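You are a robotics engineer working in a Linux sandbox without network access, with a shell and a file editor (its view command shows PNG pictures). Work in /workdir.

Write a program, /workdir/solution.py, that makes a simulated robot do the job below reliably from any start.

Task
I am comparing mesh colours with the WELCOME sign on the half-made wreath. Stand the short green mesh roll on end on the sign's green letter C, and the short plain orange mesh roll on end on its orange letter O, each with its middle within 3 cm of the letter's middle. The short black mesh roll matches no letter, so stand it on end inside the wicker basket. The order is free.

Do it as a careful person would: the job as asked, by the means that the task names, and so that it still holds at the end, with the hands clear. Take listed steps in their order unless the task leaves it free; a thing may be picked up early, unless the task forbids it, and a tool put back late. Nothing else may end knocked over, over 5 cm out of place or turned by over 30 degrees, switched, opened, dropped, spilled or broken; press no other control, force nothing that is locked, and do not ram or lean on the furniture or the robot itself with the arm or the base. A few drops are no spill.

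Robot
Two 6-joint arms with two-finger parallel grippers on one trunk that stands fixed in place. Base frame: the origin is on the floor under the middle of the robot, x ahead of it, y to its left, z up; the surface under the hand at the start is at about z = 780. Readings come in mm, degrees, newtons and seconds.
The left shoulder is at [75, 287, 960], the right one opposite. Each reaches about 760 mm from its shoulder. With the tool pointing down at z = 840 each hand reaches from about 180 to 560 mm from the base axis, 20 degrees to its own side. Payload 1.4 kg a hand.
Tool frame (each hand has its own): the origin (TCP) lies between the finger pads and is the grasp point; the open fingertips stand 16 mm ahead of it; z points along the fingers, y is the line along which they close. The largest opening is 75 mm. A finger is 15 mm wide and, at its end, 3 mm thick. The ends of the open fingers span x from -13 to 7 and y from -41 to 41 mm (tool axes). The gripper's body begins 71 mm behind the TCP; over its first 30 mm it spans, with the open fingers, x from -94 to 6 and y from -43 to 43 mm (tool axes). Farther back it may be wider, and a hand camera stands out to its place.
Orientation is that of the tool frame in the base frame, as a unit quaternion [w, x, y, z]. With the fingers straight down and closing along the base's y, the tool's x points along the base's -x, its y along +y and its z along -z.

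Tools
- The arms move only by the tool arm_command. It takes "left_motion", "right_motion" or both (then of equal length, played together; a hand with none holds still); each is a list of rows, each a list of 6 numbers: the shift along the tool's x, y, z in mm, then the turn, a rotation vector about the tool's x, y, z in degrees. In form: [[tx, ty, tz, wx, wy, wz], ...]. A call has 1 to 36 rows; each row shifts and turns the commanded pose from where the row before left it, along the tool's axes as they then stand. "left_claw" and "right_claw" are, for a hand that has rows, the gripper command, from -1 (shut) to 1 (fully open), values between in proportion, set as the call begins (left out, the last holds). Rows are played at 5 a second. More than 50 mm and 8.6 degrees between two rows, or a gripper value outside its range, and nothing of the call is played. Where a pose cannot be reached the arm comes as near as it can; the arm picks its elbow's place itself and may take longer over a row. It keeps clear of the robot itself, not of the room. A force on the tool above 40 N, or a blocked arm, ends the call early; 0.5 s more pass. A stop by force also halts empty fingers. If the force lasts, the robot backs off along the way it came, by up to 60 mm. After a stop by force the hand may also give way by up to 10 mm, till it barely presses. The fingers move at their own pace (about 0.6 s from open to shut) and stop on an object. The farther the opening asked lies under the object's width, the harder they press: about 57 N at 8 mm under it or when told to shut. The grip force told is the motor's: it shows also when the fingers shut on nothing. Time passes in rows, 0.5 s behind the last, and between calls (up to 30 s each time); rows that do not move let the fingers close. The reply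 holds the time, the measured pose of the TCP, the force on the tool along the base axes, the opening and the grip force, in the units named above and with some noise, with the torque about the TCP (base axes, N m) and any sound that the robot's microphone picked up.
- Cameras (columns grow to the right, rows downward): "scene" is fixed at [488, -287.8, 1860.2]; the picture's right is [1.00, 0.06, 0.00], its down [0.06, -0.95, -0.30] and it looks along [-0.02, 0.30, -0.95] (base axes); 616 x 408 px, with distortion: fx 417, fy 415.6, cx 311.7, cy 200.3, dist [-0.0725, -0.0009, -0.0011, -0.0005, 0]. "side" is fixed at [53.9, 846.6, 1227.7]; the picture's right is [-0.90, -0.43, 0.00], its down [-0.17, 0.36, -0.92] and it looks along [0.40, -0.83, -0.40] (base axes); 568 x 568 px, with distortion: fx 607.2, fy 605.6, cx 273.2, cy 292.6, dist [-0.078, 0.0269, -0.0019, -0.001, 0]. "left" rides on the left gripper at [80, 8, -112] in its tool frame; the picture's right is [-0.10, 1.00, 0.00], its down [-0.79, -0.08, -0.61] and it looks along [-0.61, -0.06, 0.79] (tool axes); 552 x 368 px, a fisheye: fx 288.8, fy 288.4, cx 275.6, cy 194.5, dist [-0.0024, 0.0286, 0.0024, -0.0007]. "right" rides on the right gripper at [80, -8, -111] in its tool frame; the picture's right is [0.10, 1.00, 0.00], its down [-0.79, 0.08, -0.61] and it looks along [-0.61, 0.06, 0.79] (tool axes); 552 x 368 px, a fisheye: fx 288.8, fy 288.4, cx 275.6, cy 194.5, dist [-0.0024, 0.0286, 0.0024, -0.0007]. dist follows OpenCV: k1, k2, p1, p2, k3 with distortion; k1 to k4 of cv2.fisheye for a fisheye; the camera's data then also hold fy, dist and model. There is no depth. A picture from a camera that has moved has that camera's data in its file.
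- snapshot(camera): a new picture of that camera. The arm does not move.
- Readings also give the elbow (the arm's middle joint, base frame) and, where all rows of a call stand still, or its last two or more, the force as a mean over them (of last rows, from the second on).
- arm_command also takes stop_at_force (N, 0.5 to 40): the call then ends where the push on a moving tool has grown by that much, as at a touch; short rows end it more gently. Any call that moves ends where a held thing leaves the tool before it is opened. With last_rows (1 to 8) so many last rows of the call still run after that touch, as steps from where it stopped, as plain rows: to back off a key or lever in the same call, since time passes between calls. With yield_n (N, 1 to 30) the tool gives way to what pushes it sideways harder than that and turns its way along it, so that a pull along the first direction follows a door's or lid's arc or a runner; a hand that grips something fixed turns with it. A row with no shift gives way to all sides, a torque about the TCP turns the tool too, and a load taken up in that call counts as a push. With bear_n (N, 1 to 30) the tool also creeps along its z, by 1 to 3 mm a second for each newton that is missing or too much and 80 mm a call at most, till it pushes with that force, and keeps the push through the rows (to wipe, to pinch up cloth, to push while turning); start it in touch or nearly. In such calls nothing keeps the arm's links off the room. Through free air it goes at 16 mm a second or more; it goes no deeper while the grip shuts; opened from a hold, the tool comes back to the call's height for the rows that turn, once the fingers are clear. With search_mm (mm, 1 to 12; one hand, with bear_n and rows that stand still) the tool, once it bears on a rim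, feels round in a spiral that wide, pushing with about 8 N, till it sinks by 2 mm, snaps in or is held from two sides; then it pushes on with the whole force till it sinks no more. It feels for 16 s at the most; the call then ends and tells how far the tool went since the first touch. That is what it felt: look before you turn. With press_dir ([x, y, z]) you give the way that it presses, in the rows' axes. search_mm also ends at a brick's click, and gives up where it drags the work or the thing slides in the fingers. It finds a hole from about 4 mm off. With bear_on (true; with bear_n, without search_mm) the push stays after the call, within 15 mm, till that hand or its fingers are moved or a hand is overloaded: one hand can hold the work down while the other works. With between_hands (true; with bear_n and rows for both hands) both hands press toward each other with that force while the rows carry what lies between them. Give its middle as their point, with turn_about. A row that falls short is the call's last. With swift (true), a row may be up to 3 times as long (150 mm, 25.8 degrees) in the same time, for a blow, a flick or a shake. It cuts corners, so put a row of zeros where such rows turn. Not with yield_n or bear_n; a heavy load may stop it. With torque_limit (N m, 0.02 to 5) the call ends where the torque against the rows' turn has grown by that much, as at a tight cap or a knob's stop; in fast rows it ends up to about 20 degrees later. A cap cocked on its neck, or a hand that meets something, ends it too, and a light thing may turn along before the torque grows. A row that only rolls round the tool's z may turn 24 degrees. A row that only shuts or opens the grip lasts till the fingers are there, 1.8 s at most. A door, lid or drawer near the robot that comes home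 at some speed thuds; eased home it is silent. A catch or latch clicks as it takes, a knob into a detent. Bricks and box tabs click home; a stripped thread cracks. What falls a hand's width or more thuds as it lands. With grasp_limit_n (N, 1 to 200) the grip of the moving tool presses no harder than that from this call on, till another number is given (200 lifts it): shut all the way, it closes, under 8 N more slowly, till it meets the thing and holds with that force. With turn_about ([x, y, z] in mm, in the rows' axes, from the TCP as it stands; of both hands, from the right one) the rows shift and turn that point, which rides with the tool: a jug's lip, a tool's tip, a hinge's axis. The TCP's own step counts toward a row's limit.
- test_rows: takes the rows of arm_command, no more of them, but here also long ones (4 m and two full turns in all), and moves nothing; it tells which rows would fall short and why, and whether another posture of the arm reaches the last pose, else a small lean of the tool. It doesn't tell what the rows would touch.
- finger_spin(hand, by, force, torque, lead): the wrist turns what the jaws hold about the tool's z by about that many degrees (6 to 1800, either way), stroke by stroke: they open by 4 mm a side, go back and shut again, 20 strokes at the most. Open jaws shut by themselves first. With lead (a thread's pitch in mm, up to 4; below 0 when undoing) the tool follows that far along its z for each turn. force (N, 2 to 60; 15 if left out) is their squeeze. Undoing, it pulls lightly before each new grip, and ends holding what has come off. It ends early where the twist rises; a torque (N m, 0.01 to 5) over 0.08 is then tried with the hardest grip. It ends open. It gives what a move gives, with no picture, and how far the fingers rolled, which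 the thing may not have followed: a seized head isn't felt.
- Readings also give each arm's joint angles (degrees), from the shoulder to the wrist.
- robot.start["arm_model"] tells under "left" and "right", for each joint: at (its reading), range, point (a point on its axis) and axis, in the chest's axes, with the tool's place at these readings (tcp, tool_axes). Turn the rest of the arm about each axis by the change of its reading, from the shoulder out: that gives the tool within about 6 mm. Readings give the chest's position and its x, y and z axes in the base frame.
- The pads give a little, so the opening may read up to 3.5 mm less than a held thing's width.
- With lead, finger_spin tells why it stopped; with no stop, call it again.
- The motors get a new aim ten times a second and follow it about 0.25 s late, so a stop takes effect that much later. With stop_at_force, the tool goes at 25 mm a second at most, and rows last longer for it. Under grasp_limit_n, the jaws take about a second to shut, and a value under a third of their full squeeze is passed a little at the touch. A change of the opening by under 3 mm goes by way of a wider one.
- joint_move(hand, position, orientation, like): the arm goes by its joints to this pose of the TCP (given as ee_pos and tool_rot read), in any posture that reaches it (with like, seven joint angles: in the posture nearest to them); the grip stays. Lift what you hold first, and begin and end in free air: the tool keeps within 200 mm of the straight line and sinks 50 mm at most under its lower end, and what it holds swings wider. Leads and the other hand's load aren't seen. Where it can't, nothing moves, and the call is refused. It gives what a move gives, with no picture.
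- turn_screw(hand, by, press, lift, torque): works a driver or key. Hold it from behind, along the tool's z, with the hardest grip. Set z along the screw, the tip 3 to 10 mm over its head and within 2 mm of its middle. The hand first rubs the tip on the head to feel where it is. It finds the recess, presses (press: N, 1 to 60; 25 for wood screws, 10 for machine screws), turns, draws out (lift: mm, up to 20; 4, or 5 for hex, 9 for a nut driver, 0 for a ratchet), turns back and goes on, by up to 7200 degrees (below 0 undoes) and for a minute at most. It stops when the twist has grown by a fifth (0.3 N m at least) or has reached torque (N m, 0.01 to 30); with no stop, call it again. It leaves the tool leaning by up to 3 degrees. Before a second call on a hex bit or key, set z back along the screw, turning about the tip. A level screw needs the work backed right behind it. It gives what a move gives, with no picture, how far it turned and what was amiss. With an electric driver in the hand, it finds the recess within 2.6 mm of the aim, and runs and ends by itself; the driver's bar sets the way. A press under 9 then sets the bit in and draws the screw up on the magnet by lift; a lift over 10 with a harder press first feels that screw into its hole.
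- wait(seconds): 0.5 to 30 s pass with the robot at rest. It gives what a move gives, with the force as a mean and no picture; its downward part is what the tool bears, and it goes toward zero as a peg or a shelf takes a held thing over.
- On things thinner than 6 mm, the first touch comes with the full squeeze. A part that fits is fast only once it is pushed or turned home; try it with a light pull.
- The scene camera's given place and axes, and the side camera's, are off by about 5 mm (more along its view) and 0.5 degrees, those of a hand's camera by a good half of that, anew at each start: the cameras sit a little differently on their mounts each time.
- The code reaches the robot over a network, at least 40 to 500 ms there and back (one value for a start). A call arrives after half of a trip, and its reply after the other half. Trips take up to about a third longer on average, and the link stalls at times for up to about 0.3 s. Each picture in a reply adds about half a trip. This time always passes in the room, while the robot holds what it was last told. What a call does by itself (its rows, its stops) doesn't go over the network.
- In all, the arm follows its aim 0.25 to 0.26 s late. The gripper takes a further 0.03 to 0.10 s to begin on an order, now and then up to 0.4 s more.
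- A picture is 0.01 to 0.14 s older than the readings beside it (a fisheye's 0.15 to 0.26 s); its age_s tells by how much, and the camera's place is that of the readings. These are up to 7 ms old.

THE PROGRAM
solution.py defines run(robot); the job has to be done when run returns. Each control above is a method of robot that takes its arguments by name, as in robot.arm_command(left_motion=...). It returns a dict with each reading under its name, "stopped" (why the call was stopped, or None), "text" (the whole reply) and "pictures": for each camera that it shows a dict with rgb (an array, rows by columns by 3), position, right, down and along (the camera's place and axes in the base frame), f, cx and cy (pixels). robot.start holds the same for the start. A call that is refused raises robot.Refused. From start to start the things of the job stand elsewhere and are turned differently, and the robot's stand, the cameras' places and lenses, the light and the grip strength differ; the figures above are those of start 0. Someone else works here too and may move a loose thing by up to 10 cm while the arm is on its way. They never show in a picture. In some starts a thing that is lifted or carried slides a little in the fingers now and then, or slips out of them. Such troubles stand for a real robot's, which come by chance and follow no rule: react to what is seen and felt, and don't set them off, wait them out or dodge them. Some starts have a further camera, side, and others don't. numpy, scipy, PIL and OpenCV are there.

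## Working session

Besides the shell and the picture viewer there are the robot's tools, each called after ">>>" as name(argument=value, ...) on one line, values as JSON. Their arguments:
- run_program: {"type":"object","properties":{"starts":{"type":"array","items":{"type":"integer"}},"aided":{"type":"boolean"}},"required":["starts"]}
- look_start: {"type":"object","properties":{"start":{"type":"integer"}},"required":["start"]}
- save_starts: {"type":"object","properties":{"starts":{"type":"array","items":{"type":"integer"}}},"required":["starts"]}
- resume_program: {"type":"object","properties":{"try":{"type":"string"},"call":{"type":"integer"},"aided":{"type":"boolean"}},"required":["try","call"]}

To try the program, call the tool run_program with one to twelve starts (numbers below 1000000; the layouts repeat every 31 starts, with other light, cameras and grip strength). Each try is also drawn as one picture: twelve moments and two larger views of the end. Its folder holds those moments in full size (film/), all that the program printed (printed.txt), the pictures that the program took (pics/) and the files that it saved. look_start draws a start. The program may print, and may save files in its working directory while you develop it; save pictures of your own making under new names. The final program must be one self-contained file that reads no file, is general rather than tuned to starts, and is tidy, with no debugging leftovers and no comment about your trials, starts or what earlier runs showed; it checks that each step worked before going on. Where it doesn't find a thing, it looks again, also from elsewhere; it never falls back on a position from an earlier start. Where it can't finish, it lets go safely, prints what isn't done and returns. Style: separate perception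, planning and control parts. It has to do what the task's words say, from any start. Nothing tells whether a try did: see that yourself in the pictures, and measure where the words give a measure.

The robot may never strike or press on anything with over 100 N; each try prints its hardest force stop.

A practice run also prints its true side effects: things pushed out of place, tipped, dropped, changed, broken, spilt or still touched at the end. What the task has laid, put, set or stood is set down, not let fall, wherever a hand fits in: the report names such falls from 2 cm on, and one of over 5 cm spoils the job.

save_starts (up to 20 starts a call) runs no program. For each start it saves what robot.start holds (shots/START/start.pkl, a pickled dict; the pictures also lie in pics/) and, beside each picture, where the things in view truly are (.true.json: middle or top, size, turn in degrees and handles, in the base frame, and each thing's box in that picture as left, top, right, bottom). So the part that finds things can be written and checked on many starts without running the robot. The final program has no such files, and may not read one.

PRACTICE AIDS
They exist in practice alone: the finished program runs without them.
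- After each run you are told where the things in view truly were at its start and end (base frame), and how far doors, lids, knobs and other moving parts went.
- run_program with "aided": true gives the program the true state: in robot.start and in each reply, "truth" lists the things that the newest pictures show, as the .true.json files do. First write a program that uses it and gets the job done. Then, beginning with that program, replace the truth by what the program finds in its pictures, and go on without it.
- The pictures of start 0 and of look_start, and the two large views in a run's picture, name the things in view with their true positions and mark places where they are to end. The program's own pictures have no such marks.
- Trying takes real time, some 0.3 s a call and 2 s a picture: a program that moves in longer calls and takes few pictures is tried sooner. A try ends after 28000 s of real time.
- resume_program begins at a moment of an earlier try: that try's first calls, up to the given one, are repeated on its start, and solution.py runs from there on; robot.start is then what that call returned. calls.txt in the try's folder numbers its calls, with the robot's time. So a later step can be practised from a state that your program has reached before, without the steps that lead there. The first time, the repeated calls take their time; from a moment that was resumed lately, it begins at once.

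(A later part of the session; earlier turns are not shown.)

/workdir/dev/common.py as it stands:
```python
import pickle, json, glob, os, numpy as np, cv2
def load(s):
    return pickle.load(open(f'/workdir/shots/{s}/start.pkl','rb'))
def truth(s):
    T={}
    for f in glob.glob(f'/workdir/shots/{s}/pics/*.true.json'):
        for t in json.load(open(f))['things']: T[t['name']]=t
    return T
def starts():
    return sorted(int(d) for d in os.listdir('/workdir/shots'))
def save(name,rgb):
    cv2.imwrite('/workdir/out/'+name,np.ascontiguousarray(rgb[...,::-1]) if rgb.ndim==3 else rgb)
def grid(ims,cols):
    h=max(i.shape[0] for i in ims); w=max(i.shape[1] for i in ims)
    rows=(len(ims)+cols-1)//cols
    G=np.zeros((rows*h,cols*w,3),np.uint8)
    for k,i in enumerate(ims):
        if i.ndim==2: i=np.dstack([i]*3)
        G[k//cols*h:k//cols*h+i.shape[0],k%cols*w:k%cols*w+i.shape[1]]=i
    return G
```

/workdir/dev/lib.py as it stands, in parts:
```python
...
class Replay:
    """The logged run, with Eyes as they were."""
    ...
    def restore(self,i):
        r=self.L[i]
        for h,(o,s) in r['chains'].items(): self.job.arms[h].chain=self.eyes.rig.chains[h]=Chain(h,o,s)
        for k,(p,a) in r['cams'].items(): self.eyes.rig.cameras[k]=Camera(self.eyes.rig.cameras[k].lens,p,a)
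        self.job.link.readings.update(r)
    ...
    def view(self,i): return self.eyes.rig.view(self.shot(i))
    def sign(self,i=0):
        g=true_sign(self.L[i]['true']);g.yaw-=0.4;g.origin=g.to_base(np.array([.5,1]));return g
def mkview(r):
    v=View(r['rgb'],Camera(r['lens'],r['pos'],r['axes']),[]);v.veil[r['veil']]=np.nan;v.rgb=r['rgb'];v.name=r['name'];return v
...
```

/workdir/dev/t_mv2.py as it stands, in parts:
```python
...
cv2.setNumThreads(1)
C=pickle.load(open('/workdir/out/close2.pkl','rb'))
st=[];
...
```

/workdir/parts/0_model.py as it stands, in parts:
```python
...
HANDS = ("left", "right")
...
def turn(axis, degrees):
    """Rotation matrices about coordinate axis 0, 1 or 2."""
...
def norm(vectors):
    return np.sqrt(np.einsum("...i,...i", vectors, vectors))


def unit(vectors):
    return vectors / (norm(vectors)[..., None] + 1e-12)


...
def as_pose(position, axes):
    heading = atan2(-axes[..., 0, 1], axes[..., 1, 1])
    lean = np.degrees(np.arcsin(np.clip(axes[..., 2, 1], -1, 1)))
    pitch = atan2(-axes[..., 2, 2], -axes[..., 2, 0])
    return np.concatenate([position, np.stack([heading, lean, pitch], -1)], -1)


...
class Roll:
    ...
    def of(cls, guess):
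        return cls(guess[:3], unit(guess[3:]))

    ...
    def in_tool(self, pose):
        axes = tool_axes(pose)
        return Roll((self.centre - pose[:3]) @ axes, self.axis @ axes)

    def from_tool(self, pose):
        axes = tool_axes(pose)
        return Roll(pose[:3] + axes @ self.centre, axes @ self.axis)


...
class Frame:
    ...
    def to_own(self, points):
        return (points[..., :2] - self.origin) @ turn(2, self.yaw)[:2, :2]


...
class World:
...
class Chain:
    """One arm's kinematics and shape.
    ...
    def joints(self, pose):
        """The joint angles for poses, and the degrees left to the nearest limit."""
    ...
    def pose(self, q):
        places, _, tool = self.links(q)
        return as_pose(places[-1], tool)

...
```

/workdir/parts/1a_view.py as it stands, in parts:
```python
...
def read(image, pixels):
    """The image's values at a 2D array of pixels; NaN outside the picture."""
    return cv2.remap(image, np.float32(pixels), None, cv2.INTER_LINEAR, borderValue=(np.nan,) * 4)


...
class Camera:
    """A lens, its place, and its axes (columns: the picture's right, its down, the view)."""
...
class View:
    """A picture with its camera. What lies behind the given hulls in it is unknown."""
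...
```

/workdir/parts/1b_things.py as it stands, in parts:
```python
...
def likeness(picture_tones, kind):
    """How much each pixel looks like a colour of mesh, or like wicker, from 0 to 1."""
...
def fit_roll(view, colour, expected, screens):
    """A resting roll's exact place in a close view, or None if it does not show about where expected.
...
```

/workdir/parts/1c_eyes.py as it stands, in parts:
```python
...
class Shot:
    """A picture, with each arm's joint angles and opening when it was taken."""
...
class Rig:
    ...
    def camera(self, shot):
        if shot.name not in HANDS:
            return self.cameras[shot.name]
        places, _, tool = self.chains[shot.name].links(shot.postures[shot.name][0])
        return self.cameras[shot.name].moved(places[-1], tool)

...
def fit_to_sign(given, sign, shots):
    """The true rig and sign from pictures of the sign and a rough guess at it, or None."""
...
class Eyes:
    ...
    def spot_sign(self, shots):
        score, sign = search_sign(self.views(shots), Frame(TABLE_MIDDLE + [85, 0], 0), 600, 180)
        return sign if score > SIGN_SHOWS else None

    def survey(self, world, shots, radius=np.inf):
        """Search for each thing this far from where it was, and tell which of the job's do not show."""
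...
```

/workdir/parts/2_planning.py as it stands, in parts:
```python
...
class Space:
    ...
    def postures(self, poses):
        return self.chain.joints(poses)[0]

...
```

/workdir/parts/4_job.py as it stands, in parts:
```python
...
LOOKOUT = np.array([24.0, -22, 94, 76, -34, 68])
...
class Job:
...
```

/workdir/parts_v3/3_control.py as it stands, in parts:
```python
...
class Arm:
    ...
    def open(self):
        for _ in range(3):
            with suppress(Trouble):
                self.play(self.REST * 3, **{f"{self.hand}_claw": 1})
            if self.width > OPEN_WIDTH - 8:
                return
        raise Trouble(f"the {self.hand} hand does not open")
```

View /workdir/runs/032_start345/film.png

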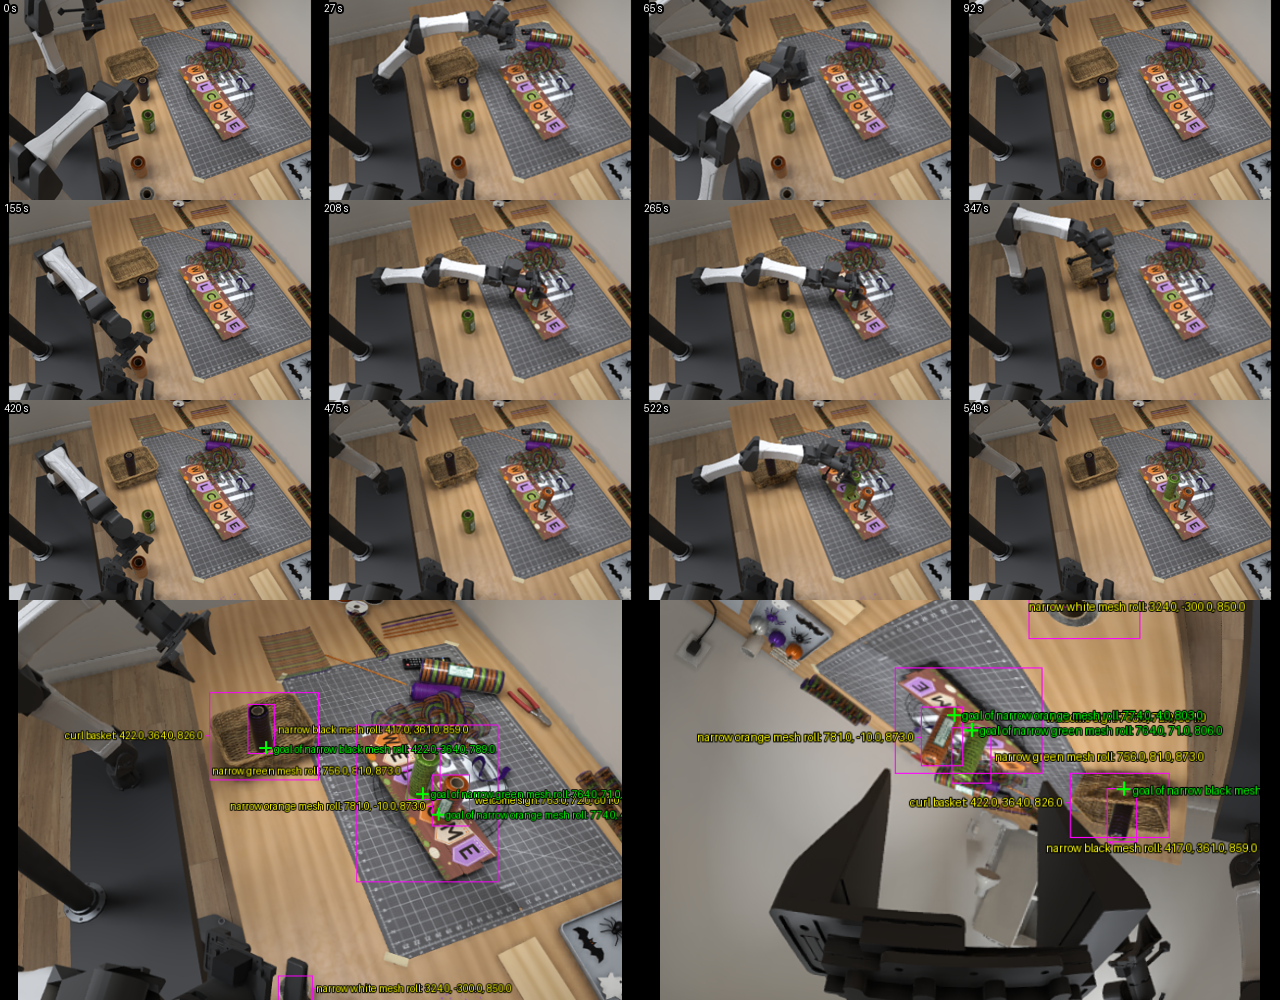

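>>> run_program(starts=[345], aided=true)

```text
start 345: the program ran to its end; ended at 430 s after 219 calls; force stops 0; side effects: none; picture: runs/033_start345/film.png
truly, at the start (base frame, mm): narrow black mesh roll middle [441.0, 186.0, 850.0], turned 52.0 degrees; basket top [422.0, 364.0, 789.0], turned 7.0 degrees; narrow green mesh roll middle [413.0, 1.0, 850.0], turned 27.0 degrees; welcome sign middle [763.0, 72.0, 801.0], turned -84.0 degrees; narrow orange mesh roll middle [323.0, -183.0, 850.0], turned -93.0 degrees; sign face top [774.0, -49.0, 803.0], turned -85.0 degrees; narrow white mesh roll middle [324.0, -300.0, 850.0], turned -90.0 degrees; curl basket middle [422.0, 364.0, 826.0], turned 7.0 degrees
truly, at the end (base frame, mm): narrow black mesh roll middle [422.0, 361.0, 859.0], turned 83.0 degrees; basket top [422.0, 364.0, 789.0], turned 7.0 degrees; narrow green mesh roll middle [764.0, 81.0, 873.0], turned 27.0 degrees; welcome sign middle [763.0, 72.0, 801.0], turned -84.0 degrees; narrow orange mesh roll middle [768.0, -4.0, 873.0], turned -56.0 degrees; sign face top [775.0, -49.0, 803.0], turned -85.0 degrees; narrow white mesh roll middle [324.0, -300.0, 850.0], turned -90.0 degrees; curl basket middle [422.0, 364.0, 826.0], turned 7.0 degrees
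While moving the orange roll: the planned grasp does not suit how things now stand.
Done: all three rolls stand in their places.
cpu 139 s, 96 pictures
```

```bash
cd /workdir && cp dev/final_v1.py solution.py; grep -v "survey\|glance" runs/033_start345/out.txt | cut -c1-190; grep survey runs/033_start345/out.txt | head -1 | cut -c1-250; cat dev/cv.py; sed -n 1,60p dev/lib.py
```

```text
49 PLAN orange left 3.3 [ 315.8 -175.7  891.4  -60.     0.2   11.1] [762.5   5.4 912.7 -24.    0.1   8. ] True [75.2  1.6]
57  close pick orange 0.54 moved 12.3 [ 3.8 -4.4  8.1] tilt [ 0.1  1.9 -0. ] err [-1.8 -6.9  9.4]
60  close pick orange 0.58 moved 30.4 [28.2  4.5  7.9] tilt [-0.1 -0.7  0. ] err [26.4 -2.4 17.3]
While moving the orange roll: the planned grasp does not suit how things now stand.
76 PLAN black left 2.7 [432.3 192.9 892.  -18.    1.2  65. ] [406.5 367.6 898.   12.    0.   65. ] True [-326.2 -318.5]
84  close pick black 0.46 moved 8.3 [ 0.7 -3.7 -4.5] tilt [-0.5  2.   0. ] err [-4.7  1.  -2.5]
87  close pick black 0.46 moved 2.8 [-0.4  1.8  1.6] tilt [-0.1  0.2 -0. ] err [-5.   2.8 -0.9]
91  close pick black 0.70 moved 6.0 [-3.1  0.8  1.9] tilt [ 1.7 -0.8  0. ] err [-8.2  3.6  1. ]
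97  hold [-6.8 -1.8 -1.6] best [-6.8 -1.8 -1.6] 0.96 old 0.53
105  hold [-6.8 -1.8 -1.6] best [-9.3  1.2 -0.2] 0.88 old 0.87
112  hold [-6.8 -1.8 -1.6] best [-6.8 -1.8 -1.6] 0.90 old 0.90
116  close confirm black 0.57 moved 8.3 [ 4.9 -0.8 -4.9] tilt [-1. -0. -0.] err [-1.6  9.6 -2.6]
122 PLAN orange left 4.7 [ 316.6 -175.7  891.6  -60.     0.5   16.2] [756.5   4.8 912.7 -24.    0.1  13. ] True [75.2 -4.4]
130  close pick orange 0.55 moved 12.1 [ 2.8 -5.3  7.4] tilt [ 0.3  2.1 -0. ] err [-2.5 -6.9  8.9]
133  close pick orange 0.51 moved 3.2 [ 0.2 -0.6  2.8] tilt [ 0.2 -0.2  0. ] err [-2.3 -7.5 11.7]
139  close pick orange 0.56 moved 3.0 [-0.1  2.4  0.2] tilt [-0.5  0.1  0. ] err [-2.4 -5.2 11.9]
145  hold [0. 0. 0.] best [0. 0. 0.] 0.98 old 0.98
153  hold [0. 0. 0.] best [-0.4  0.8  1.2] 0.93 old 0.93
159  hold [0. 0. 0.] best [0.  0.4 0.4] 0.93 old 0.92
163  close confirm orange 0.51 moved 4.6 [ 4.2  1.4 -1.1] tilt [ 0.1  0.  -0. ] err [2.4 6.8 8.6]
169 PLAN green left 3.6 [404.2   7.7 891.2 -42.   -0.6  14.5] [756.6  90.8 912.  -42.    0.   15. ] True [-11.   0.]
177  close pick green 0.77 moved 4.2 [ 2.4 -2.2  1.6] tilt [ 0.3  0.3 -0. ] err [-3.3 -3.6  2.8]
180  close pick green 0.95 moved 4.6 [0.1 0.7 4.4] tilt [ 0.   0.1 -0. ] err [-3.2 -2.8  7.2]
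185  close pick green 0.98 moved 2.0 [0.1 0.8 1.5] tilt [ 0.3  0.  -0. ] err [-3.  -2.   8.7]
194  hold [0. 0. 0.] best [0. 0. 0.] 0.99 old 0.99
202  hold [0. 0. 0.] best [0.  0.4 0. ] 0.91 old 0.91
209  hold [0. 0. 0.] best [0.  0.4 0. ] 0.91 old 0.91
213  close confirm green 0.94 moved 1.8 [-0.4  1.3 -1. ] tilt [-0.   0.1 -0. ] err [-2.8  5.3  7.7]
Done: all three rolls stand in their places.
47 survey [] green [-5.1  2.8  1.2] orange [-4.9  3.7  1.3] black [-3.7  6.1  2. ] white [-9.  -2.5  0. ] basket [-10.6   4.7  -0.2] sign [ -1.6   4.6 -84.2] | 4.8 4.9 / 5.0 5.0 5.0 5.0 / 9.4 3.3 3.5 7.7 / 7.0 2.2 2.1 0.7 / 6.8 3.1 1.8 2.6 / 2.6 0.6
# show close-ups of a run: expected (cyan), seen (yellow)
from lib import *
R=Replay(sys.argv[1]);ims=[]
for i in map(int,sys.argv[2:]):
    R.restore(i);v=R.view(i);r=R.L[i];im=cv2.resize(R.shot(i).rgb,None,fx=1.5,fy=1.5)
    draw_roll(im,v,Roll.of(r['guess']),(0,255,255),1.5)
    if r['seen'] is not None: draw_roll(im,v,Roll.of(r['seen']),(255,255,0),1.5)
    t=r['true'].get(f"narrow {r['colour']} mesh roll");print(i,t and (t['centre'],t['tilt']))
    ims.append(im[:480,120:700])
save('cv.png',grid(ims,2 if len(ims)<5 else 3))
from common import *
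import time,sys
DBG=[]
exec(compile(''.join(open(f).read() for f in sorted(glob.glob('/workdir/parts/*.py'))),'parts','exec'))
np.set_printoptions(precision=1,suppress=True,linewidth=200,sign=' ')
def start_view(st,cam):
    B=[Chain(h).hulls(Chain(h).from_reading(st[h+'_joint angles']),st[h+'_gripper_width']) for h in HANDS]
    p=st['pictures'][cam]
    return View(p['rgb'],Camera.of(p),B[0]+B[1])
def true_sign(T): return Frame(np.array(T['welcome sign']['centre'][:2]),T['welcome sign']['yaw'])
class Replay:
    """The logged run, with Eyes as they were."""
    def __init__(self,run):
        self.L=pickle.load(open(f'/workdir/runs/{run}/log.pkl','rb'));self.run=run
        class R: start=self.L[0]
        self.job=Job(R);self.eyes=self.job.eyes
    def idx(self,tag=''): return [i for i,r in enumerate(self.L) if r['call']=='snapshot' and tag in r.get('tag','')]
    def restore(self,i):
        r=self.L[i]
        for h,(o,s) in r['chains'].items(): self.job.arms[h].chain=self.eyes.rig.chains[h]=Chain(h,o,s)
        for k,(p,a) in r['cams'].items(): self.eyes.rig.cameras[k]=Camera(self.eyes.rig.cameras[k].lens,p,a)
        self.job.link.readings.update(r)
    def shot(self,i):
        r=self.L[i];(n,p),=r['pictures'].items()
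        return Shot(n,p['rgb'],{h:(Chain(h).from_reading(r[h+'_joint angles']),r[h+'_gripper_width']) for h in HANDS})
    def view(self,i): return self.eyes.rig.view(self.shot(i))
    def sign(self,i=0):
        g=true_sign(self.L[i]['true']);g.yaw-=0.4;g.origin=g.to_base(np.array([.5,1]));return g
def mkview(r):
    v=View(r['rgb'],Camera(r['lens'],r['pos'],r['axes']),[]);v.veil[r['veil']]=np.nan;v.rgb=r['rgb'];v.name=r['name'];return v
def true_roll(T,c):
    t=T.get(f'narrow {c} mesh roll')
    return t and Roll(np.array(t['centre']),UP if t['tilt']<25 or t['tilt']>155 else turn(2,t['yaw'])[:,0])
def true_world(T):
    return World(true_sign(T),Frame(np.array(T['basket']['top'][:2]),T['basket']['yaw']),{c:true_roll(T,c) for c in ['green','orange','black','white'] if true_roll(T,c)})
def draw_roll(im,v,r,col,s=1):
    for u in v.camera.pixels(roll_outlines(np.r_[r.centre,r.axis][None],v.camera.position,1)[0][0]):
        if abs(u).max()<3000: cv2.circle(im,tuple(np.int32(((u+.5)*s-.5).round()).tolist()),1,col,-1)
```

```bash
cd /workdir && python3 - <<'E'
from PIL import Image
n=['075','079','083','088','091','100','108','128','224','227','231','234']
W,H=414,276
im=Image.new('RGB',(W*4,H*3))
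for k,x in enumerate(n): im.paste(Image.open(f'runs/032_start345/pics/{x}_left.png').resize((W,H)),(k%4*W,k//4*H))
im.save('out/s345.png')
E
```

```text
(no output)
```

View /workdir/out/s345.png

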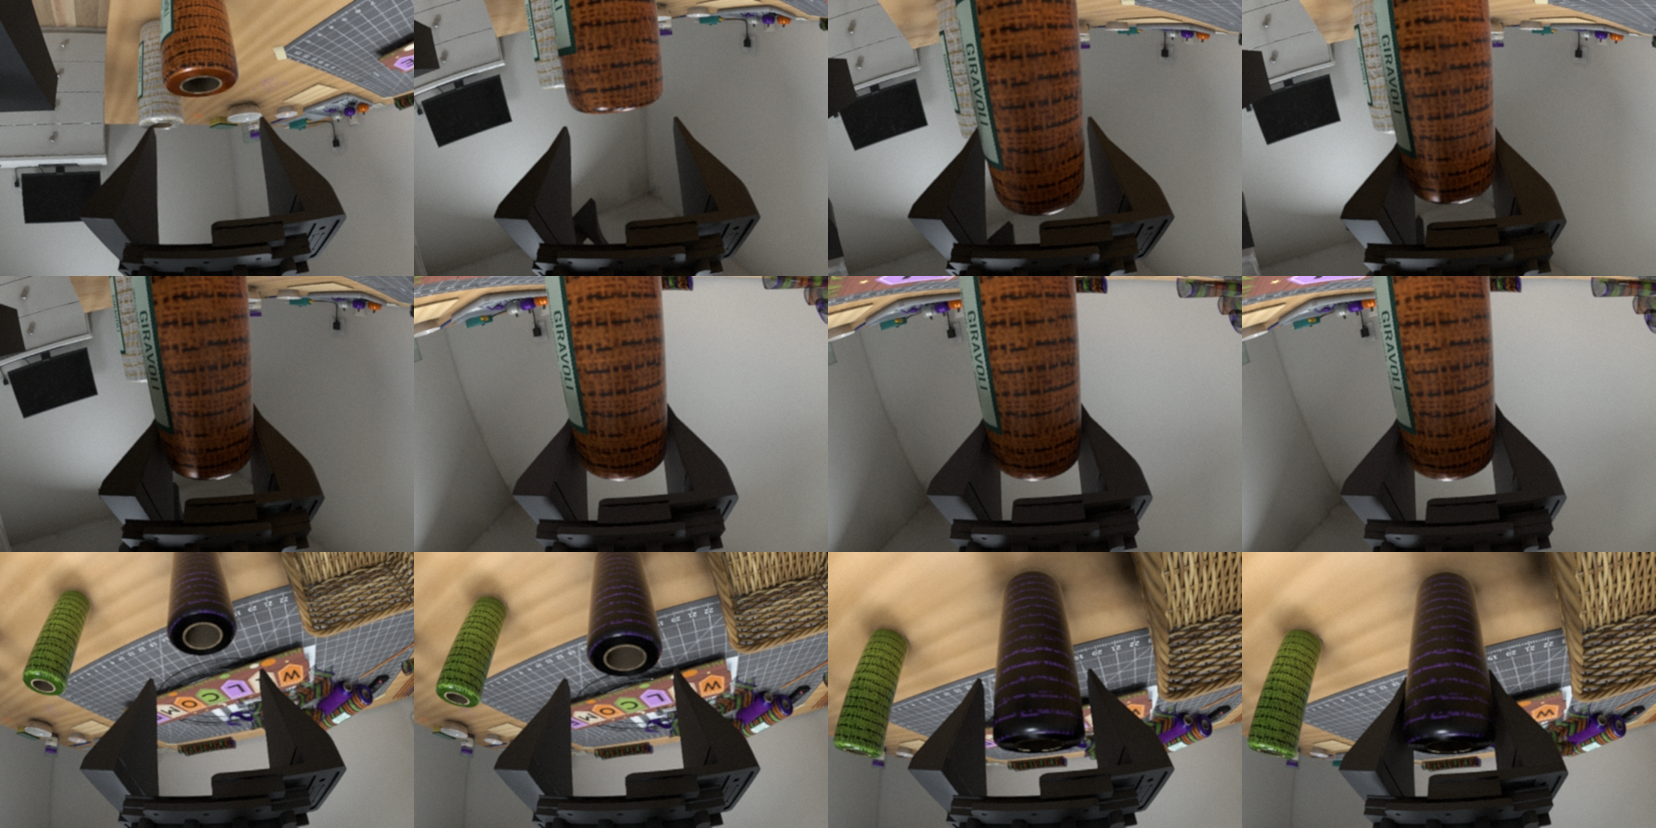

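```bash
cd /workdir/dev && cat > rebuild.py <<'E'
# rebuild a try without log from its pictures
from lib import *
import json
class Rebuilt:
    def __init__(self,run):
        self.P={}
        for f in sorted(glob.glob(f'/workdir/runs/{run}/pics/*.png')):
            n,c=os.path.basename(f)[:-4].split('_');p=json.load(open(f[:-4]+'.json'));p['rgb']=cv2.imread(f)[...,::-1].copy();self.P[int(n),c]=p
        L=pickle.load(open(sys.argv[2] if len(sys.argv)>2 else '/workdir/runs/033_start345/log.pkl','rb'))
        class R: start=L[0]
        self.job=Job(R);self.eyes=self.job.eyes;self.given=self.eyes.rig
        self.q={h:LOOKOUT*[s,1,1,1,s,s] for h,s in zip(HANDS,(1,-1))}
    def shot(self,n,width=75):
        (c,p),=[(c,p) for (k,c),p in self.P.items() if k==n];q=dict(self.q)
        if c in HANDS:
            cam,m=Camera.of(p),self.given.cameras[c];T=cam.axes@m.axes.T
            q[c]=Chain(c).joints(as_pose(cam.position-T@m.position,T))[0]
        return Shot(c,p['rgb'],{h:(q[h],width if h==c else 75) for h in HANDS})
if __name__=='__main__':
    B=Rebuilt('032_start345');E=B.eyes
    fixed=[B.shot(8),B.shot(9)];shots=[B.shot(n) for n in (15,19,23,27,34,38,42,46)]
    E.rig,sign=fit_to_sign(E.rig,E.spot_sign(fixed),fixed+shots);ch=E.rig.chains['left']
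    print(sign,ch.offsets,ch.base,E.rig.cameras['left'].position-B.given.cameras['left'].position)
    w=World(sign);E.survey(w,[B.shot(n) for n in (51,52,53,54,60,61,62,63)]);r=w.rolls['orange'];print(r)
    for n in (75,79,83):
        r=fit_roll(E.rig.view(B.shot(n)),'orange',r,[]);print(n,r.centre-[323,-183,850],np.degrees(r.axis[:2]),ch.pose(B.shot(n).postures['left'][0]))
    g=r.in_tool(ch.pose(B.shot(88).postures['left'][0]));print(g);g=Roll(g.centre*[1,0,1],unit(g.axis*[1,0,1]))
    for n in (100,108,128,147,166,185,204):
        p=ch.pose(B.shot(n).postures['left'][0]);r=g.from_tool(p);print(n,p,r.centre,np.degrees(r.axis[:2]),sign.to_own(r.foot))
E
python3 rebuild.py
```

```text
Frame(origin=array([ 761.8,   76.9]), yaw=np.float64(-84.11845064883416)) [-0.   0.2  0.   4.6  1.7  3.3] [  68.8  300.3  962.3] [ 2.4  0.5  1. ]
Roll(centre=array([ 318.8, -178.7,  851.2]), axis=array([ 0., -0.,  1.]))
75 [-2.5 -5.5  7.3] [ 0.3 -1.6] [ 315.8 -175.9  973.   -59.9    0.2   44.5]
79 [  6.4 -14.7  16.2] [ 0.6 -1.2] [ 318.2 -183.9  960.5  -59.5    0.5   10.6]
83 [-4.9  1.2 11.8] [ 1.6  0.1] [ 326.4 -195.   908.3  -59.9   -0.2    9.9]
Roll(centre=array([52.8, -2.1, -2. ]), axis=array([-1. ,  0. , -0.2]))
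100 [762.    5.5 945.  -23.9   0.1   8.4] [ 753.2    9.5  893. ] [-0.3  0. ] [ 66.3 -15.1]
108 [760.1   7.  932.9 -23.9   0.1   7.9] [ 751.8   10.8  880.8] [-0.8  0.2] [ 65.1 -15.8]
128 [762.3   6.  933.  -23.9   0.2   7.6] [ 754.2    9.8  880.9] [-1.1  0.3] [ 66.5 -13.1]
147 [763.1   6.5 933.1 -24.    0.1   8. ] [ 754.6   10.4  881.1] [-0.7  0.1] [ 65.7 -13.2]
166 [759.7   5.8 932.9 -23.9   0.3   7.5] [ 751.7    9.7  880.8] [-1.2  0.2] [ 66.3 -15.5]
185 [760.5   6.  933.  -23.9   0.3   7.5] [ 752.5    9.8  880.8] [-1.2  0.2] [ 66.2 -14.7]
204 [ 326.2 -190.9  913.4  -59.9   -1.4    8.7] [ 320.1 -182.9  861.5] [ 1.2  0.7] [ 213.9 -467.5]
```

```bash
cd /workdir/dev && ls; ls ../runs | cut -d_ -f1 | uniq -c | tr '\n' ' '; du -sh ../runs; nproc; cd ../runs; for f in 01[5-9]*/out.txt 02*/out.txt 03*/out.txt; do awk -v f=${f%/*} '/close pick/{n++; if(n>1 && $7>7.5) print f, $0} /PLAN/{n=0}' $f; done | cut -c1-150
```

```text
cal.py
cal2.py
cal3.py
cal4.py
cal5.py
calls.py
calposes.py
common.py
cover.py
cu.py
cv.py
drop.py
e1.py
e2.py
e3.py
e4.py
e5.py
e6.py
e7.py
ed.py
exp3.py
exp4.py
exp_base.py
final_v1.py
finger.py
fr.py
geo.py
harness.py
hv.py
joint.py
joint2.py
joint3.py
joint4.py
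joint5.py
jumps.py
kin0.py
lib.py
lk.py
measure.py
mkdata.py
mkfirst.py
mkrep.py
mkrep2.py
moved.py
mv.py
parkposes.py
piv2.py
plan_test.py
rebuild.py
show.py
signavg.npy
signavg.py
slip.py
stats.py
summ.py
sv.py
sv2.py
t_bask.py
t_cal.py
t_carry.py
t_close.py
t_lean.py
t_lean2.py
t_mv.py
t_mv2.py
t_piv.py
t_piv3.py
t_rt.py
t_scr.py
t_sign.py
t_sign2.py
t_sign3.py
t_surv.py
t_tilt.py
t_track.py
t_w2.py
t_white.py
t_white2.py
td.py
trace.py
truth_eyes.py
w2.py
z.py
      1 003       3 004       3 005       5 006       2 007       2 008       6 009      11 010       2 014       8 015      12 016      11 017       6 018       6 019      12 020       1 021      12 022       3 023       1 024       1 025       1 026       1 027       8 028       1 029       1 030      12 031      12 032       1 033 10G	../runs
2
016_start203 97  close pick green 0.74 moved 9.5 [-1.3  0.2 -9. ] tilt [-0.3 -0.1 -0. ] err [11.1 -1.7 -2.2]
017_start218 102  close pick orange 0.72 moved 7.6 [ 5.9 -2.3  2.9] tilt [-0.  -0.5 -0. ] err [5.7 2.9 4.5]
017_start218 106  close pick orange 0.79 moved 7.7 [-4.7 -0.1 -4. ] tilt [0.4 1.2 0. ] err [1.  2.9 0.5]
017_start222 143  close pick black 0.54 moved 7.6 [-1.4  0.4  7. ] tilt [ 0.4 -0.1  0. ] err [9.5 1.2 4.6]
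018_start224 236  close pick green 0.64 moved 23.0 [-4.5 -7.  -0.2] tilt [ 1.3 12.  -0.2] err [-1.2 -2.6  3.6]
018_start225 207  close pick black 0.66 moved 8.0 [2.5 1.  5.2] tilt [-0.1 -0.1 -1.7] err [-2.7 -1.7  1.8]
018_start226 317  close pick black 0.51 moved 17.7 [11.9  2.  -9.2] tilt [ 0.4 -2.  -0.2] err [-2.9  2.9 -1.1]
018_start226 344  close pick black 0.66 moved 27.7 [25.7  3.  -8.9] tilt [ 0.2  0.2 -0. ] err [ 7.   5.5 -4.8]
018_start227 109  close pick black 0.50 moved 22.3 [20.2 -0.5 -1.1] tilt [-0.  -1.7 -0.2] err [38.  -3.8 -0.3]
018_start227 137  close pick black 0.58 moved 13.9 [11.9 -2.2  0.4] tilt [ 0.  -1.4  0.5] err [33.2 -5.5  1. ]
018_start227 141  close pick black 0.26 None None
018_start227 169  close pick black 0.54 moved 18.9 [14.8 -1.4 -4.7] tilt [-0.2 -0.9 -2.5] err [33.6 -4.3 -3.7]
018_start227 197  close pick black 0.45 moved 9.0 [ 6.9  1.2 -1. ] tilt [-0.1  0.  -1.6] err [16.9 -1.9  1.7]
018_start227 201  close pick black 0.27 None None
018_start227 229  close pick black 0.48 moved 23.2 [21.5  1.1 -1. ] tilt [-0.1 -0.6 -1.3] err [32.5 -1.9 -0.3]
018_start227 233  close pick black 0.29 None None
018_start227 261  close pick black 0.60 moved 14.7 [12.2  0.7 -2.5] tilt [-0.2 -0.4 -1.8] err [29.7 -3.  -1. ]
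018_start227 265  close pick black 0.16 None None
018_start227 293  close pick black 0.54 moved 13.9 [10.  -2.9  2.1] tilt [ 0.1 -0.7  2.5] err [33.  -4.   1.6]
018_start227 298  close pick black 0.28 None None
018_start227 332  close pick black 0.23 None None
018_start227 360  close pick black 0.63 moved 16.1 [12.5 -1.2 -2.6] tilt [-0.2 -0.6 -2.6] err [33.9 -1.9 -2.9]
018_start227 388  close pick black 0.61 moved 10.5 [ 9.1 -1.1 -4.7] tilt [-0.  -0.  -0.1] err [31.4 -3.7 -2.8]
018_start227 394  close pick black 0.29 None None
018_start227 422  close pick black 0.60 moved 11.0 [ 9.2 -1.9  0.1] tilt [-0.1 -1.1 -0.7] err [30.2 -3.3  0.8]
018_start227 428  close pick black 0.22 None None
018_start227 456  close pick black 0.47 moved 22.0 [20.4 -2.2  0.4] tilt [ 0.  -1.1  0.5] err [37.6 -5.1  0.3]
018_start227 484  close pick black 0.68 moved 11.0 [ 4.8 -2.8 -4.8] tilt [0.3 0.1 3.1] err [25.6 -3.6 -3.2]
018_start227 491  close pick black 0.30 None None
018_start228 202  close pick orange 0.59 moved 7.8 [-2.1 -0.8 -6.2] tilt [-0.  -0.1  1. ] err [-0.1 -1.6 -5.3]
018_start229 157  close pick orange 0.79 moved 19.7 [ 1.2  0.1 18.6] tilt [ 0.9  0.1 -0. ] err [ 0.4 -2.8  9.3]
018_start229 212  close pick green 0.67 moved 14.1 [-8.2  5.8 -1.4] tilt [ 0.1 -3.3 -0.4] err [-7.5  5.2 -1.1]
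018_start229 257  close pick green 0.53 moved 16.4 [14.  -1.4 -2.6] tilt [ 0.  -1.5 -0.8] err [-5.3 -6.2 -2.6]
019_start227 225  close pick orange 0.38 moved 7.9 [-4.4  0.1  5.4] tilt [ 0.1 -0.3 -0.7] err [17.1 -0.  -0.1]
019_start227 231  close pick orange 0.54 moved 13.7 [-8.9 -0.3  1.5] tilt [-0.5 -0.5  3.7] err [ 8.2 -0.2  1.3]
019_start230 208  close pick orange 0.44 moved 22.9 [ 17.7 -11.2  -0.2] tilt [-0.  -0.3 -1.6] err [ 25.  -16.8  -3.5]
019_start230 213  close pick orange 0.84 moved 49.8 [-18.2  27.1  -6.2] tilt [-1.8 10.1 -8.9] err [ 6.8  8.3 -8.7]
019_start230 241  close pick orange 0.41 moved 16.6 [11.6 -8.9  2.1] tilt [-0.  -0.1 -1.5] err [ 18.2 -14.4  -0.6]
019_start230 245  close pick orange 0.37 moved 26.2 [-2.4  7.9  0.2] tilt [ -1.9 -14.6   0.6] err [ 17.7 -11.9  -1.5]
019_start230 289  close pick orange 0.83 moved 9.6 [ 2.6 -1.1 -3.8] tilt [-0.1 -0.5 -3.9] err [ 5.6 -5.3 -6.6]
019_start230 295  close pick orange 0.79 moved 10.7 [-4.   0.4  5.8] tilt [ 0.1 -0.3  2.9] err [ 1.6 -4.9 -0.8]
019_start231 207  close pick green 0.50 moved 19.5 [-13.8  -0.5   1.7] tilt [ 0.2  1.  -4.4] err [-15.1   2.3   5.7]
019_start231 278  close pick green 0.72 moved 7.6 [-3.8 -0.5  2.9] tilt [ 0.  -0.3  2.2] err [-2.7  3.6  4.4]
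019_start232 210  close pick green 0.68 moved 22.7 [-11.   -0.6  -1.9] tilt [-0.8  9.4 -0.4] err [-17.   -2.2  -0. ]
019_start232 255  close pick green 0.56 moved 19.0 [-14.3  -0.5   2.5] tilt [ 0.1  3.7 -0.2] err [ 0.6 -1.6  1.4]
020_start303 116  close pick black 0.50 moved 15.2 [-2.   0.9  6.6] tilt [-4.3  0.   5.3] False
020_start303 120  close pick black 0.63 moved 22.4 [-8.7 -2.5  8.5] tilt [ 4.5  2.7 -6.2] False
020_start306 60  close pick orange 0.66 moved 7.9 [ 5.3 -2.2  5.1] tilt [-0.2  0.1  0. ] False
022_start317 60  close pick black 0.47 moved 8.8 [1.  2.3 7.6] tilt [ 0.6  0.1 -0. ] False
022_start317 65  close pick black 0.42 moved 8.4 [-0.2 -2.4 -7.4] tilt [-0.4 -0.4  0. ] False
022_start318 60  close pick black 0.78 moved 9.1 [-1.6  2.9  6. ] tilt [ 1.9 -0.2 -0. ] False
022_start323 210  close pick green 0.93 moved 12.0 [9.8 4.  2.3] tilt [ 0.2 -0.9  0. ] False
033_start345 60  close pick orange 0.58 moved 30.4 [28.2  4.5  7.9] tilt [-0.1 -0.7  0. ] err [26.4 -2.4 17.3]
```

```bash
cd /workdir/dev && cat t_close.py; python3 cv.py 033_start345 60 133
```

```text
from lib import *
from multiprocessing import Pool
cv2.setNumThreads(1)
C=pickle.load(open('/workdir/out/close.pkl','rb'))
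if len(sys.argv)>1: exec(sys.argv[1])
def one(n):
    rng=np.random.default_rng(n)
    c=C[n];v=mkview(c['view']);tr=true_roll(c['true'],c['colour']);pose=c['view']['pose'];B=turn(2,pose[3])
    held=c['k'] in (3,4,5)
    if held: g=tr.in_tool(pose);g.centre[1]=0;tr=g.from_tool(pose)
    spread=held_spread(tr,pose) if held else resting_spread(tr)
    fits=[]
    for rep in range(2):
        z=rng.normal(0,.6,len(spread))@spread;g=Roll(tr.centre+z[:3],unit(tr.axis+z[3:]))
        fits.append(fit_roll(v,c['colour'],g,spread))
    (r,sc,sh),(r2,sc2,sh2)=fits
    top=lambda r:r.centre+40*r.axis
    e=(top(r)-top(tr))@B;d=norm(top(r)-top(r2))
    im=v.rgb.copy();draw_roll(im,v,r,(255,255,0));draw_roll(im,v,r2,(0,255,255));cv2.putText(im,'%d %.0f %.0f'%(n,e[0],d),(110,290),0,.5,(255,255,255))
    return (c['k'],*e,*np.degrees(r.axis@B)[:2],d,norm(r.foot-r2.foot),100*min(sc,sc2),100*min(sh,sh2)),im[:300,100:450]
out=Pool(2).map(one,range(len(C)));res=np.array([o[0] for o in out])
print(sys.argv[1:],'sd',np.round(res[:,1:6].std(0),2).tolist(),'mean',res[:,1:4].mean(0),'d>3',(res[:,6]>3).sum(),'d>8',(res[:,6]>8).sum(),'foot>6',(res[:,7]>6).sum(),'far',(abs(res[:,1]-2)>8).sum())
for k in range(7*(len(sys.argv)<2)):
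    r=res[res[:,0]==k];print(k,np.median(r,0)[1:],r.std(0)[1:6],r[:,8:].min(0),(r[:,6]>3).sum(),(r[:,7]>6).sum())
np.save('/workdir/out/res.npy',res)
save('bad.png',grid([out[i][1] for i in np.argsort(-np.maximum(res[:,6],norm(res[:,1:4]-np.median(res[:,1:4],0))-8))[:12]],4))
60 ([323.0, -183.0, 850.0], 0)
133 ([323.0, -183.0, 850.0], 0)
```

View /workdir/out/cv.png

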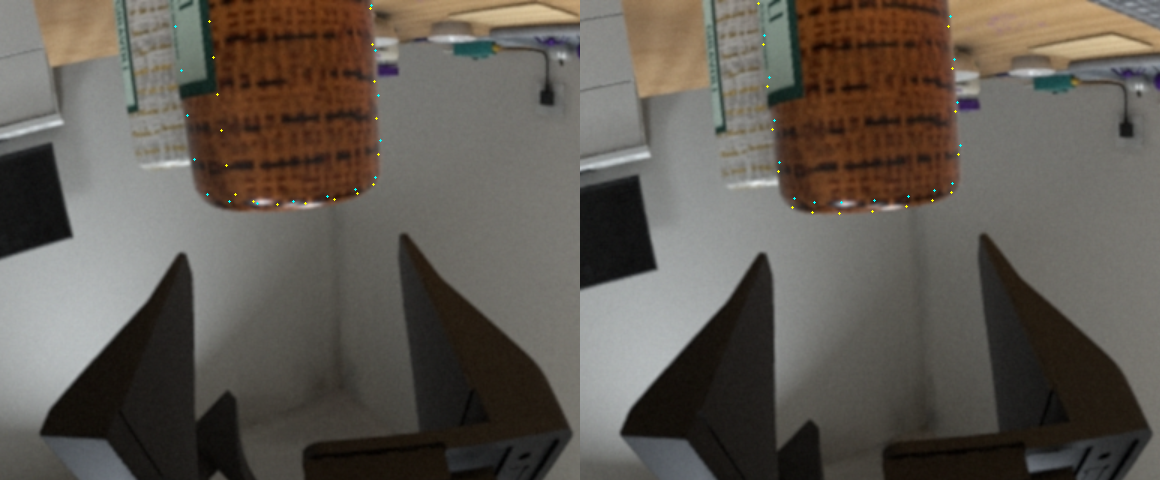

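```bash
cd /workdir/dev && cat > mkclose.py <<'E'
from lib import *
from rebuild import Rebuilt
C=[]
def pack(v): return dict(rgb=v.rgb,lens={k:x for k,x in v.camera.lens.items() if k!='rgb'},pos=v.camera.position,axes=v.camera.axes,veil=np.isnan(v.veil),name='')
for d in sorted(sum([glob.glob('/workdir/runs/'+a) for a in ('015*','016*','017*','020*','022*','023*','028*','033*')],[])):
    try: R=Replay(os.path.basename(d))
    except Exception as e: print(d,e);continue
    seq=[]
    for i,r in enumerate(R.L):
        if 'guess' in r and 'pick' in r['tag'] and r['guess'][5]>.99:
            R.restore(i)
            if seq and (seq[-1]['seen'] is None or not np.allclose(seq[-1]['seen'],r['guess'])): C.append(seq);seq=[]
            seq.append(dict(run=R.run,i=i,view=pack(R.view(i)),colour=r['colour'],guess=r['guess'],seen=r['seen'],heading=R.job.arms[R.shot(i).name].pose[3]))
    if seq: C.append(seq)
sys.argv=sys.argv[:1]
B=Rebuilt('032_start345');E=B.eyes
fixed=[B.shot(8),B.shot(9)];shots=[B.shot(n) for n in (15,19,23,27,34,38,42,46)]
E.rig,sign=fit_to_sign(E.rig,E.spot_sign(fixed),fixed+shots)
C.append([dict(run='032_start345',i=n,view=pack(E.rig.view(B.shot(n))),colour='orange',guess=np.array([318.8,-178.7,851.2,0,0,1]),seen=None,heading=-60) for n in (75,79,83)])
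C=[s for s in C if len(s)>1];pickle.dump(C,open('/workdir/out/close2.pkl','wb'));print(len(C))
E
python3 mkclose.py; cat > t_x.py <<'E'
from lib import *
C=pickle.load(open('/workdir/out/close2.pkl','rb'));ims=[]
for s in C:
    if '345' in s[0]['run'] and s[0]['colour']=='orange':
        for c in s[1:]:
            v=mkview(c['view']);ims.append(np.repeat(np.uint8(255*likeness(v.tones,'orange'))[:300,130:420,None],3,2))
save('x.png',grid(ims,5))
E
python3 t_x.py
```

```text
204
```

View /workdir/out/x.png

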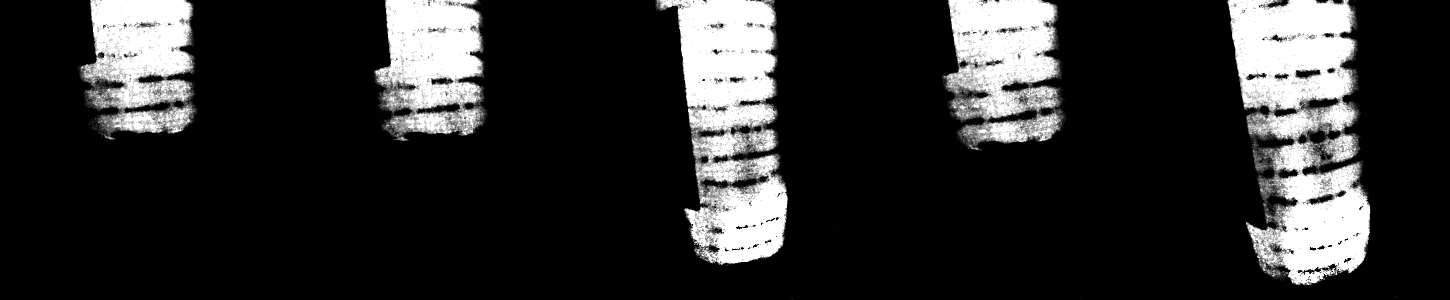

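```bash
cd /workdir/dev && cat > t_close2.py <<'E'
from common import *
import sys
from multiprocessing import Pool
src=''.join(open(f).read() for f in sorted(glob.glob('/workdir/parts/*.py')))
for a,b in zip(sys.argv[1::2],sys.argv[2::2]):
    assert src.count(a)==1,a
    src=src.replace(a,b)
exec(src);cv2.setNumThreads(1);np.set_printoptions(precision=2,suppress=True,linewidth=200)
C=pickle.load(open('/workdir/out/close2.pkl','rb'))
def mkview(r):
    v=View(r['rgb'],Camera(r['lens'],r['pos'],r['axes']),[]);v.veil[r['veil']]=np.nan;return v
def one(a):
    n,seed=a;s=C[n];r=Roll.of(s[0]['guess']+(seed>0)*np.random.default_rng(seed).normal(size=6)*[3,3,1,0,0,0]);o=[]
    for c in s:
        if seed: r=Roll(r.centre+np.random.default_rng(seed+c['i']).normal(size=3)*1.5,r.axis)
        q=fit_roll(mkview(c['view']),c['colour'],r,[])
        if q is None: o.append([99,0,0]);break
        o.append((q.centre+40*q.axis-r.centre-40*r.axis)@turn(2,c['heading']));r=q
    return np.array(o)
hard=[n for n,s in enumerate(C) if '345' in s[0]['run'] and s[0]['colour']=='orange']
with Pool(2) as p: out=p.map(one,[(n,0) for n in range(len(C))]);H=p.map(one,[(n,k) for n in hard for k in range(1,7)])
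J=np.vstack([o[1:] for o in out]);ok=norm(J)<50
print(sys.argv[2::2],'rms',np.sqrt((J[ok]**2).mean(0)),'>5',(norm(J)>5).sum(),'bad',['%s:%d%s %.0f'%(s[0]['run'][-3:],s[0]['i'],s[0]['colour'][0],norm(o[1:] if len(o)>1 else o).max()) for s,o in zip(C,out) if norm(o[1:] if len(o)>1 else o).max()>8],'hard',[int(norm(o[1:]).max()) for o in H])
E
export OMP_NUM_THREADS=1 OPENBLAS_NUM_THREADS=1; time python3 t_close2.py; python3 t_close2.py "- 1.2 * outside" "- 2 * outside"
```

```text
[] rms [2.48 1.33 2.37] >5 35 bad ['203:94g 9', '317:57b 8', '323:207g 11', '345:57o 30', '345:75o 21'] hard [3, 21, 24, 23, 22, 22, 4, 3, 26, 4, 5, 5, 19, 22, 20, 21, 20, 28]
['- 2 * outside'] rms [2.32 1.34 2.49] >5 44 bad ['137:48b 99', '137:136o 9', '203:94g 9', '222:140b 99', '315:148b 10', '317:57b 8', '323:207g 11', '345:57o 22', '345:75o 20'] hard [21, 21, 20, 23, 18, 20, 5, 5, 26, 5, 7, 5, 19, 23, 20, 22, 20, 20]
real	0m40.463s
user	1m13.190s
sys	0m3.555s
```

```bash
cd /workdir/dev && export OMP_NUM_THREADS=1 OPENBLAS_NUM_THREADS=1; A="coloured = likeness(view.tones, colour) *"
python3 t_close2.py "$A" "coloured = np.sqrt(cv2.blur(likeness(view.tones, colour),(3,3))) *"
python3 t_close2.py "LABEL_REACH, 0.3, 1)" "LABEL_REACH, 0.1, 1)"
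python3 t_close2.py "$A" "coloured = np.maximum(likeness(view.tones, colour), ramp(cv2.blur(view.tones[...,1],(3,3)),-0.06,-0.14)) *"
python3 t_close2.py "expected.guess, spread, (10" "expected.guess, 0.5*spread, (10"
python3 t_close2.py "for share in (0.7, 0.4):" "for share in ():"
```

```text
['coloured = np.sqrt(cv2.blur(likeness(view.tones, colour),(3,3))) *'] rms [1.54 1.32 2.52] >5 38 bad ['137:136o 9', '203:94g 9', '317:57b 11', '345:84b 11'] hard [15, 3, 5, 3, 0, 18, 5, 19, 5, 3, 5, 5, 5, 4, 4, 21, 8, 19]
['LABEL_REACH, 0.1, 1)'] rms [2.3  1.34 2.54] >5 38 bad ['203:94g 9', '221:53o 17', '314:57o 11', '323:207g 10', '345:57o 22', '345:75o 21'] hard [15, 21, 20, 22, 23, 25, 5, 4, 5, 5, 7, 22, 19, 22, 20, 21, 20, 32]
['coloured = np.maximum(likeness(view.tones, colour), ramp(cv2.blur(view.tones[...,1],(3,3)),-0.06,-0.14)) *'] rms [1.74 1.32 2.58] >5 42 bad ['137:136o 9', '203:94g 9', '218:99o 16', '311:105o 14', '323:207g 13', '311:103o 12'] hard [14, 2, 5, 3, 3, 5, 4, 23, 5, 3, 4, 5, 5, 4, 4, 3, 23, 20]
['expected.guess, 0.5*spread, (10'] rms [2.07 1.32 2.79] >5 40 bad ['137:136o 8', '203:94g 9', '204:144g 9', '219:99o 11', '221:53o 13', '300:149g 9', '302:151g 12', '304:151g 14', '314:57o 11', '323:207g 13', '345:57o 23', '345:130o 13', '345:75o 17'] hard [3, 3, 6, 3, 3, 5, 14, 6, 6, 5, 4, 6, 18, 6, 5, 6, 18, 16]
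['for share in ():'] rms [3.95 1.38 2.21] >5 86 bad ['115:138o 13', '137:136o 17', '206:48b 10', '207:48b 10', '212:95b 13', '216:140o 9', '219:53b 9', '302:57o 8', '303:57o 14', '306:57o 10', '306:104b 10', '309:102b 8', '312:104o 8', '319:150b 9', '301:151o 13', '303:57o 15', '304:57b 10', '306:103b 9', '345:57o 16', '345:130o 13', '345:75o 18'] hard [18, 14, 16, 16, 15, 19, 11, 13, 14, 11, 12, 13, 19, 20, 15, 16, 18, 32]
```

```bash
cd /workdir/dev && export OMP_NUM_THREADS=1 OPENBLAS_NUM_THREADS=1; A="coloured = likeness(view.tones, colour) *"; sed -i 's/print(sys.argv\[2::2\],/print(/' t_close2.py
S="coloured = np.sqrt(cv2.blur(likeness(view.tones, colour),(3,3))) *"
python3 t_close2.py "$A" "coloured = ramp(cv2.blur(likeness(view.tones, colour),(3,3)),0,0.5) *"
python3 t_close2.py "$A" "coloured = cv2.morphologyEx(likeness(view.tones, colour),cv2.MORPH_CLOSE,np.ones((7,7))) *"
python3 t_close2.py "$A" "coloured = cv2.morphologyEx(likeness(view.tones, colour),cv2.MORPH_CLOSE,np.ones((11,11))) *"
python3 t_close2.py "$A" "$S" "expected.guess, spread, (10" "expected.guess, spread*np.array([.65,.65,1,1,1,1]), (10"
python3 t_close2.py "$A" "$S" "(10, 8, 6, 5, 4, 3)" "(8, 6, 5, 4, 4, 4)"
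python3 t_close2.py "$A" "$S" "(10, 8, 6, 5, 4, 3)" "(10, 8, 7, 6, 5, 5)"
python3 t_close2.py "$A" "$S" "LABEL_REACH, 0.3, 1)" "LABEL_REACH, 0.2, 1)"
```

```text
rms [2.4  1.31 2.5 ] >5 37 bad ['203:94g 15', '305:102b 11', '323:207g 12', '345:57o 22', '345:75o 21'] hard [29, 21, 20, 21, 0, 7, 16, 17, 5, 4, 6, 6, 19, 22, 20, 21, 20, 21]
rms [2.26 1.35 2.71] >5 45 bad ['120:48o 9', '137:136o 9', '203:94g 10', '218:99o 10', '314:57o 11', '317:57b 8', '323:207g 11', '345:57o 17', '345:130o 19', '345:75o 21'] hard [16, 21, 21, 23, 15, 18, 18, 19, 26, 22, 7, 19, 19, 22, 20, 21, 20, 21]
rms [1.68 1.34 3.18] >5 47 bad ['137:136o 9', '203:94g 10', '216:96b 9', '218:99o 17', '314:57o 16', '315:148b 9', '317:57b 11', '320:149o 8', '323:57b 9', '323:207g 11', '345:57o 17', '345:130o 19', '345:75o 18'] hard [15, 22, 24, 4, 16, 18, 18, 19, 18, 3, 20, 19, 18, 22, 17, 20, 22, 19]
rms [1.53 1.32 2.51] >5 37 bad ['137:136o 9', '203:94g 9', '222:140b 10', '317:57b 10', '320:102g 10', '323:57b 8'] hard [15, 3, 5, 3, 0, 18, 4, 19, 5, 3, 5, 5, 6, 5, 4, 5, 9, 19]
rms [1.7  1.31 2.38] >5 37 bad ['137:136o 9', '203:94g 10', '317:57b 8', '323:207g 12'] hard [14, 3, 5, 3, 0, 18, 4, 4, 8, 3, 5, 5, 6, 22, 5, 4, 8, 13]
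rms [1.61 1.32 2.75] >5 42 bad ['203:94g 15', '206:196g 15', '222:140b 10', '305:102b 11', '315:148b 8', '320:102g 10', '321:104b 10', '323:57b 8', '323:207g 13'] hard [15, 3, 5, 6, 4, 17, 4, 18, 5, 3, 5, 5, 5, 4, 5, 4, 8, 19]
rms [1.57 1.32 2.53] >5 37 bad ['120:48o 9', '137:136o 9', '203:94g 10', '305:102b 11', '314:57o 12', '317:57b 11'] hard [15, 3, 5, 3, 0, 18, 4, 20, 5, 3, 5, 5, 6, 5, 4, 3, 20, 19]
```

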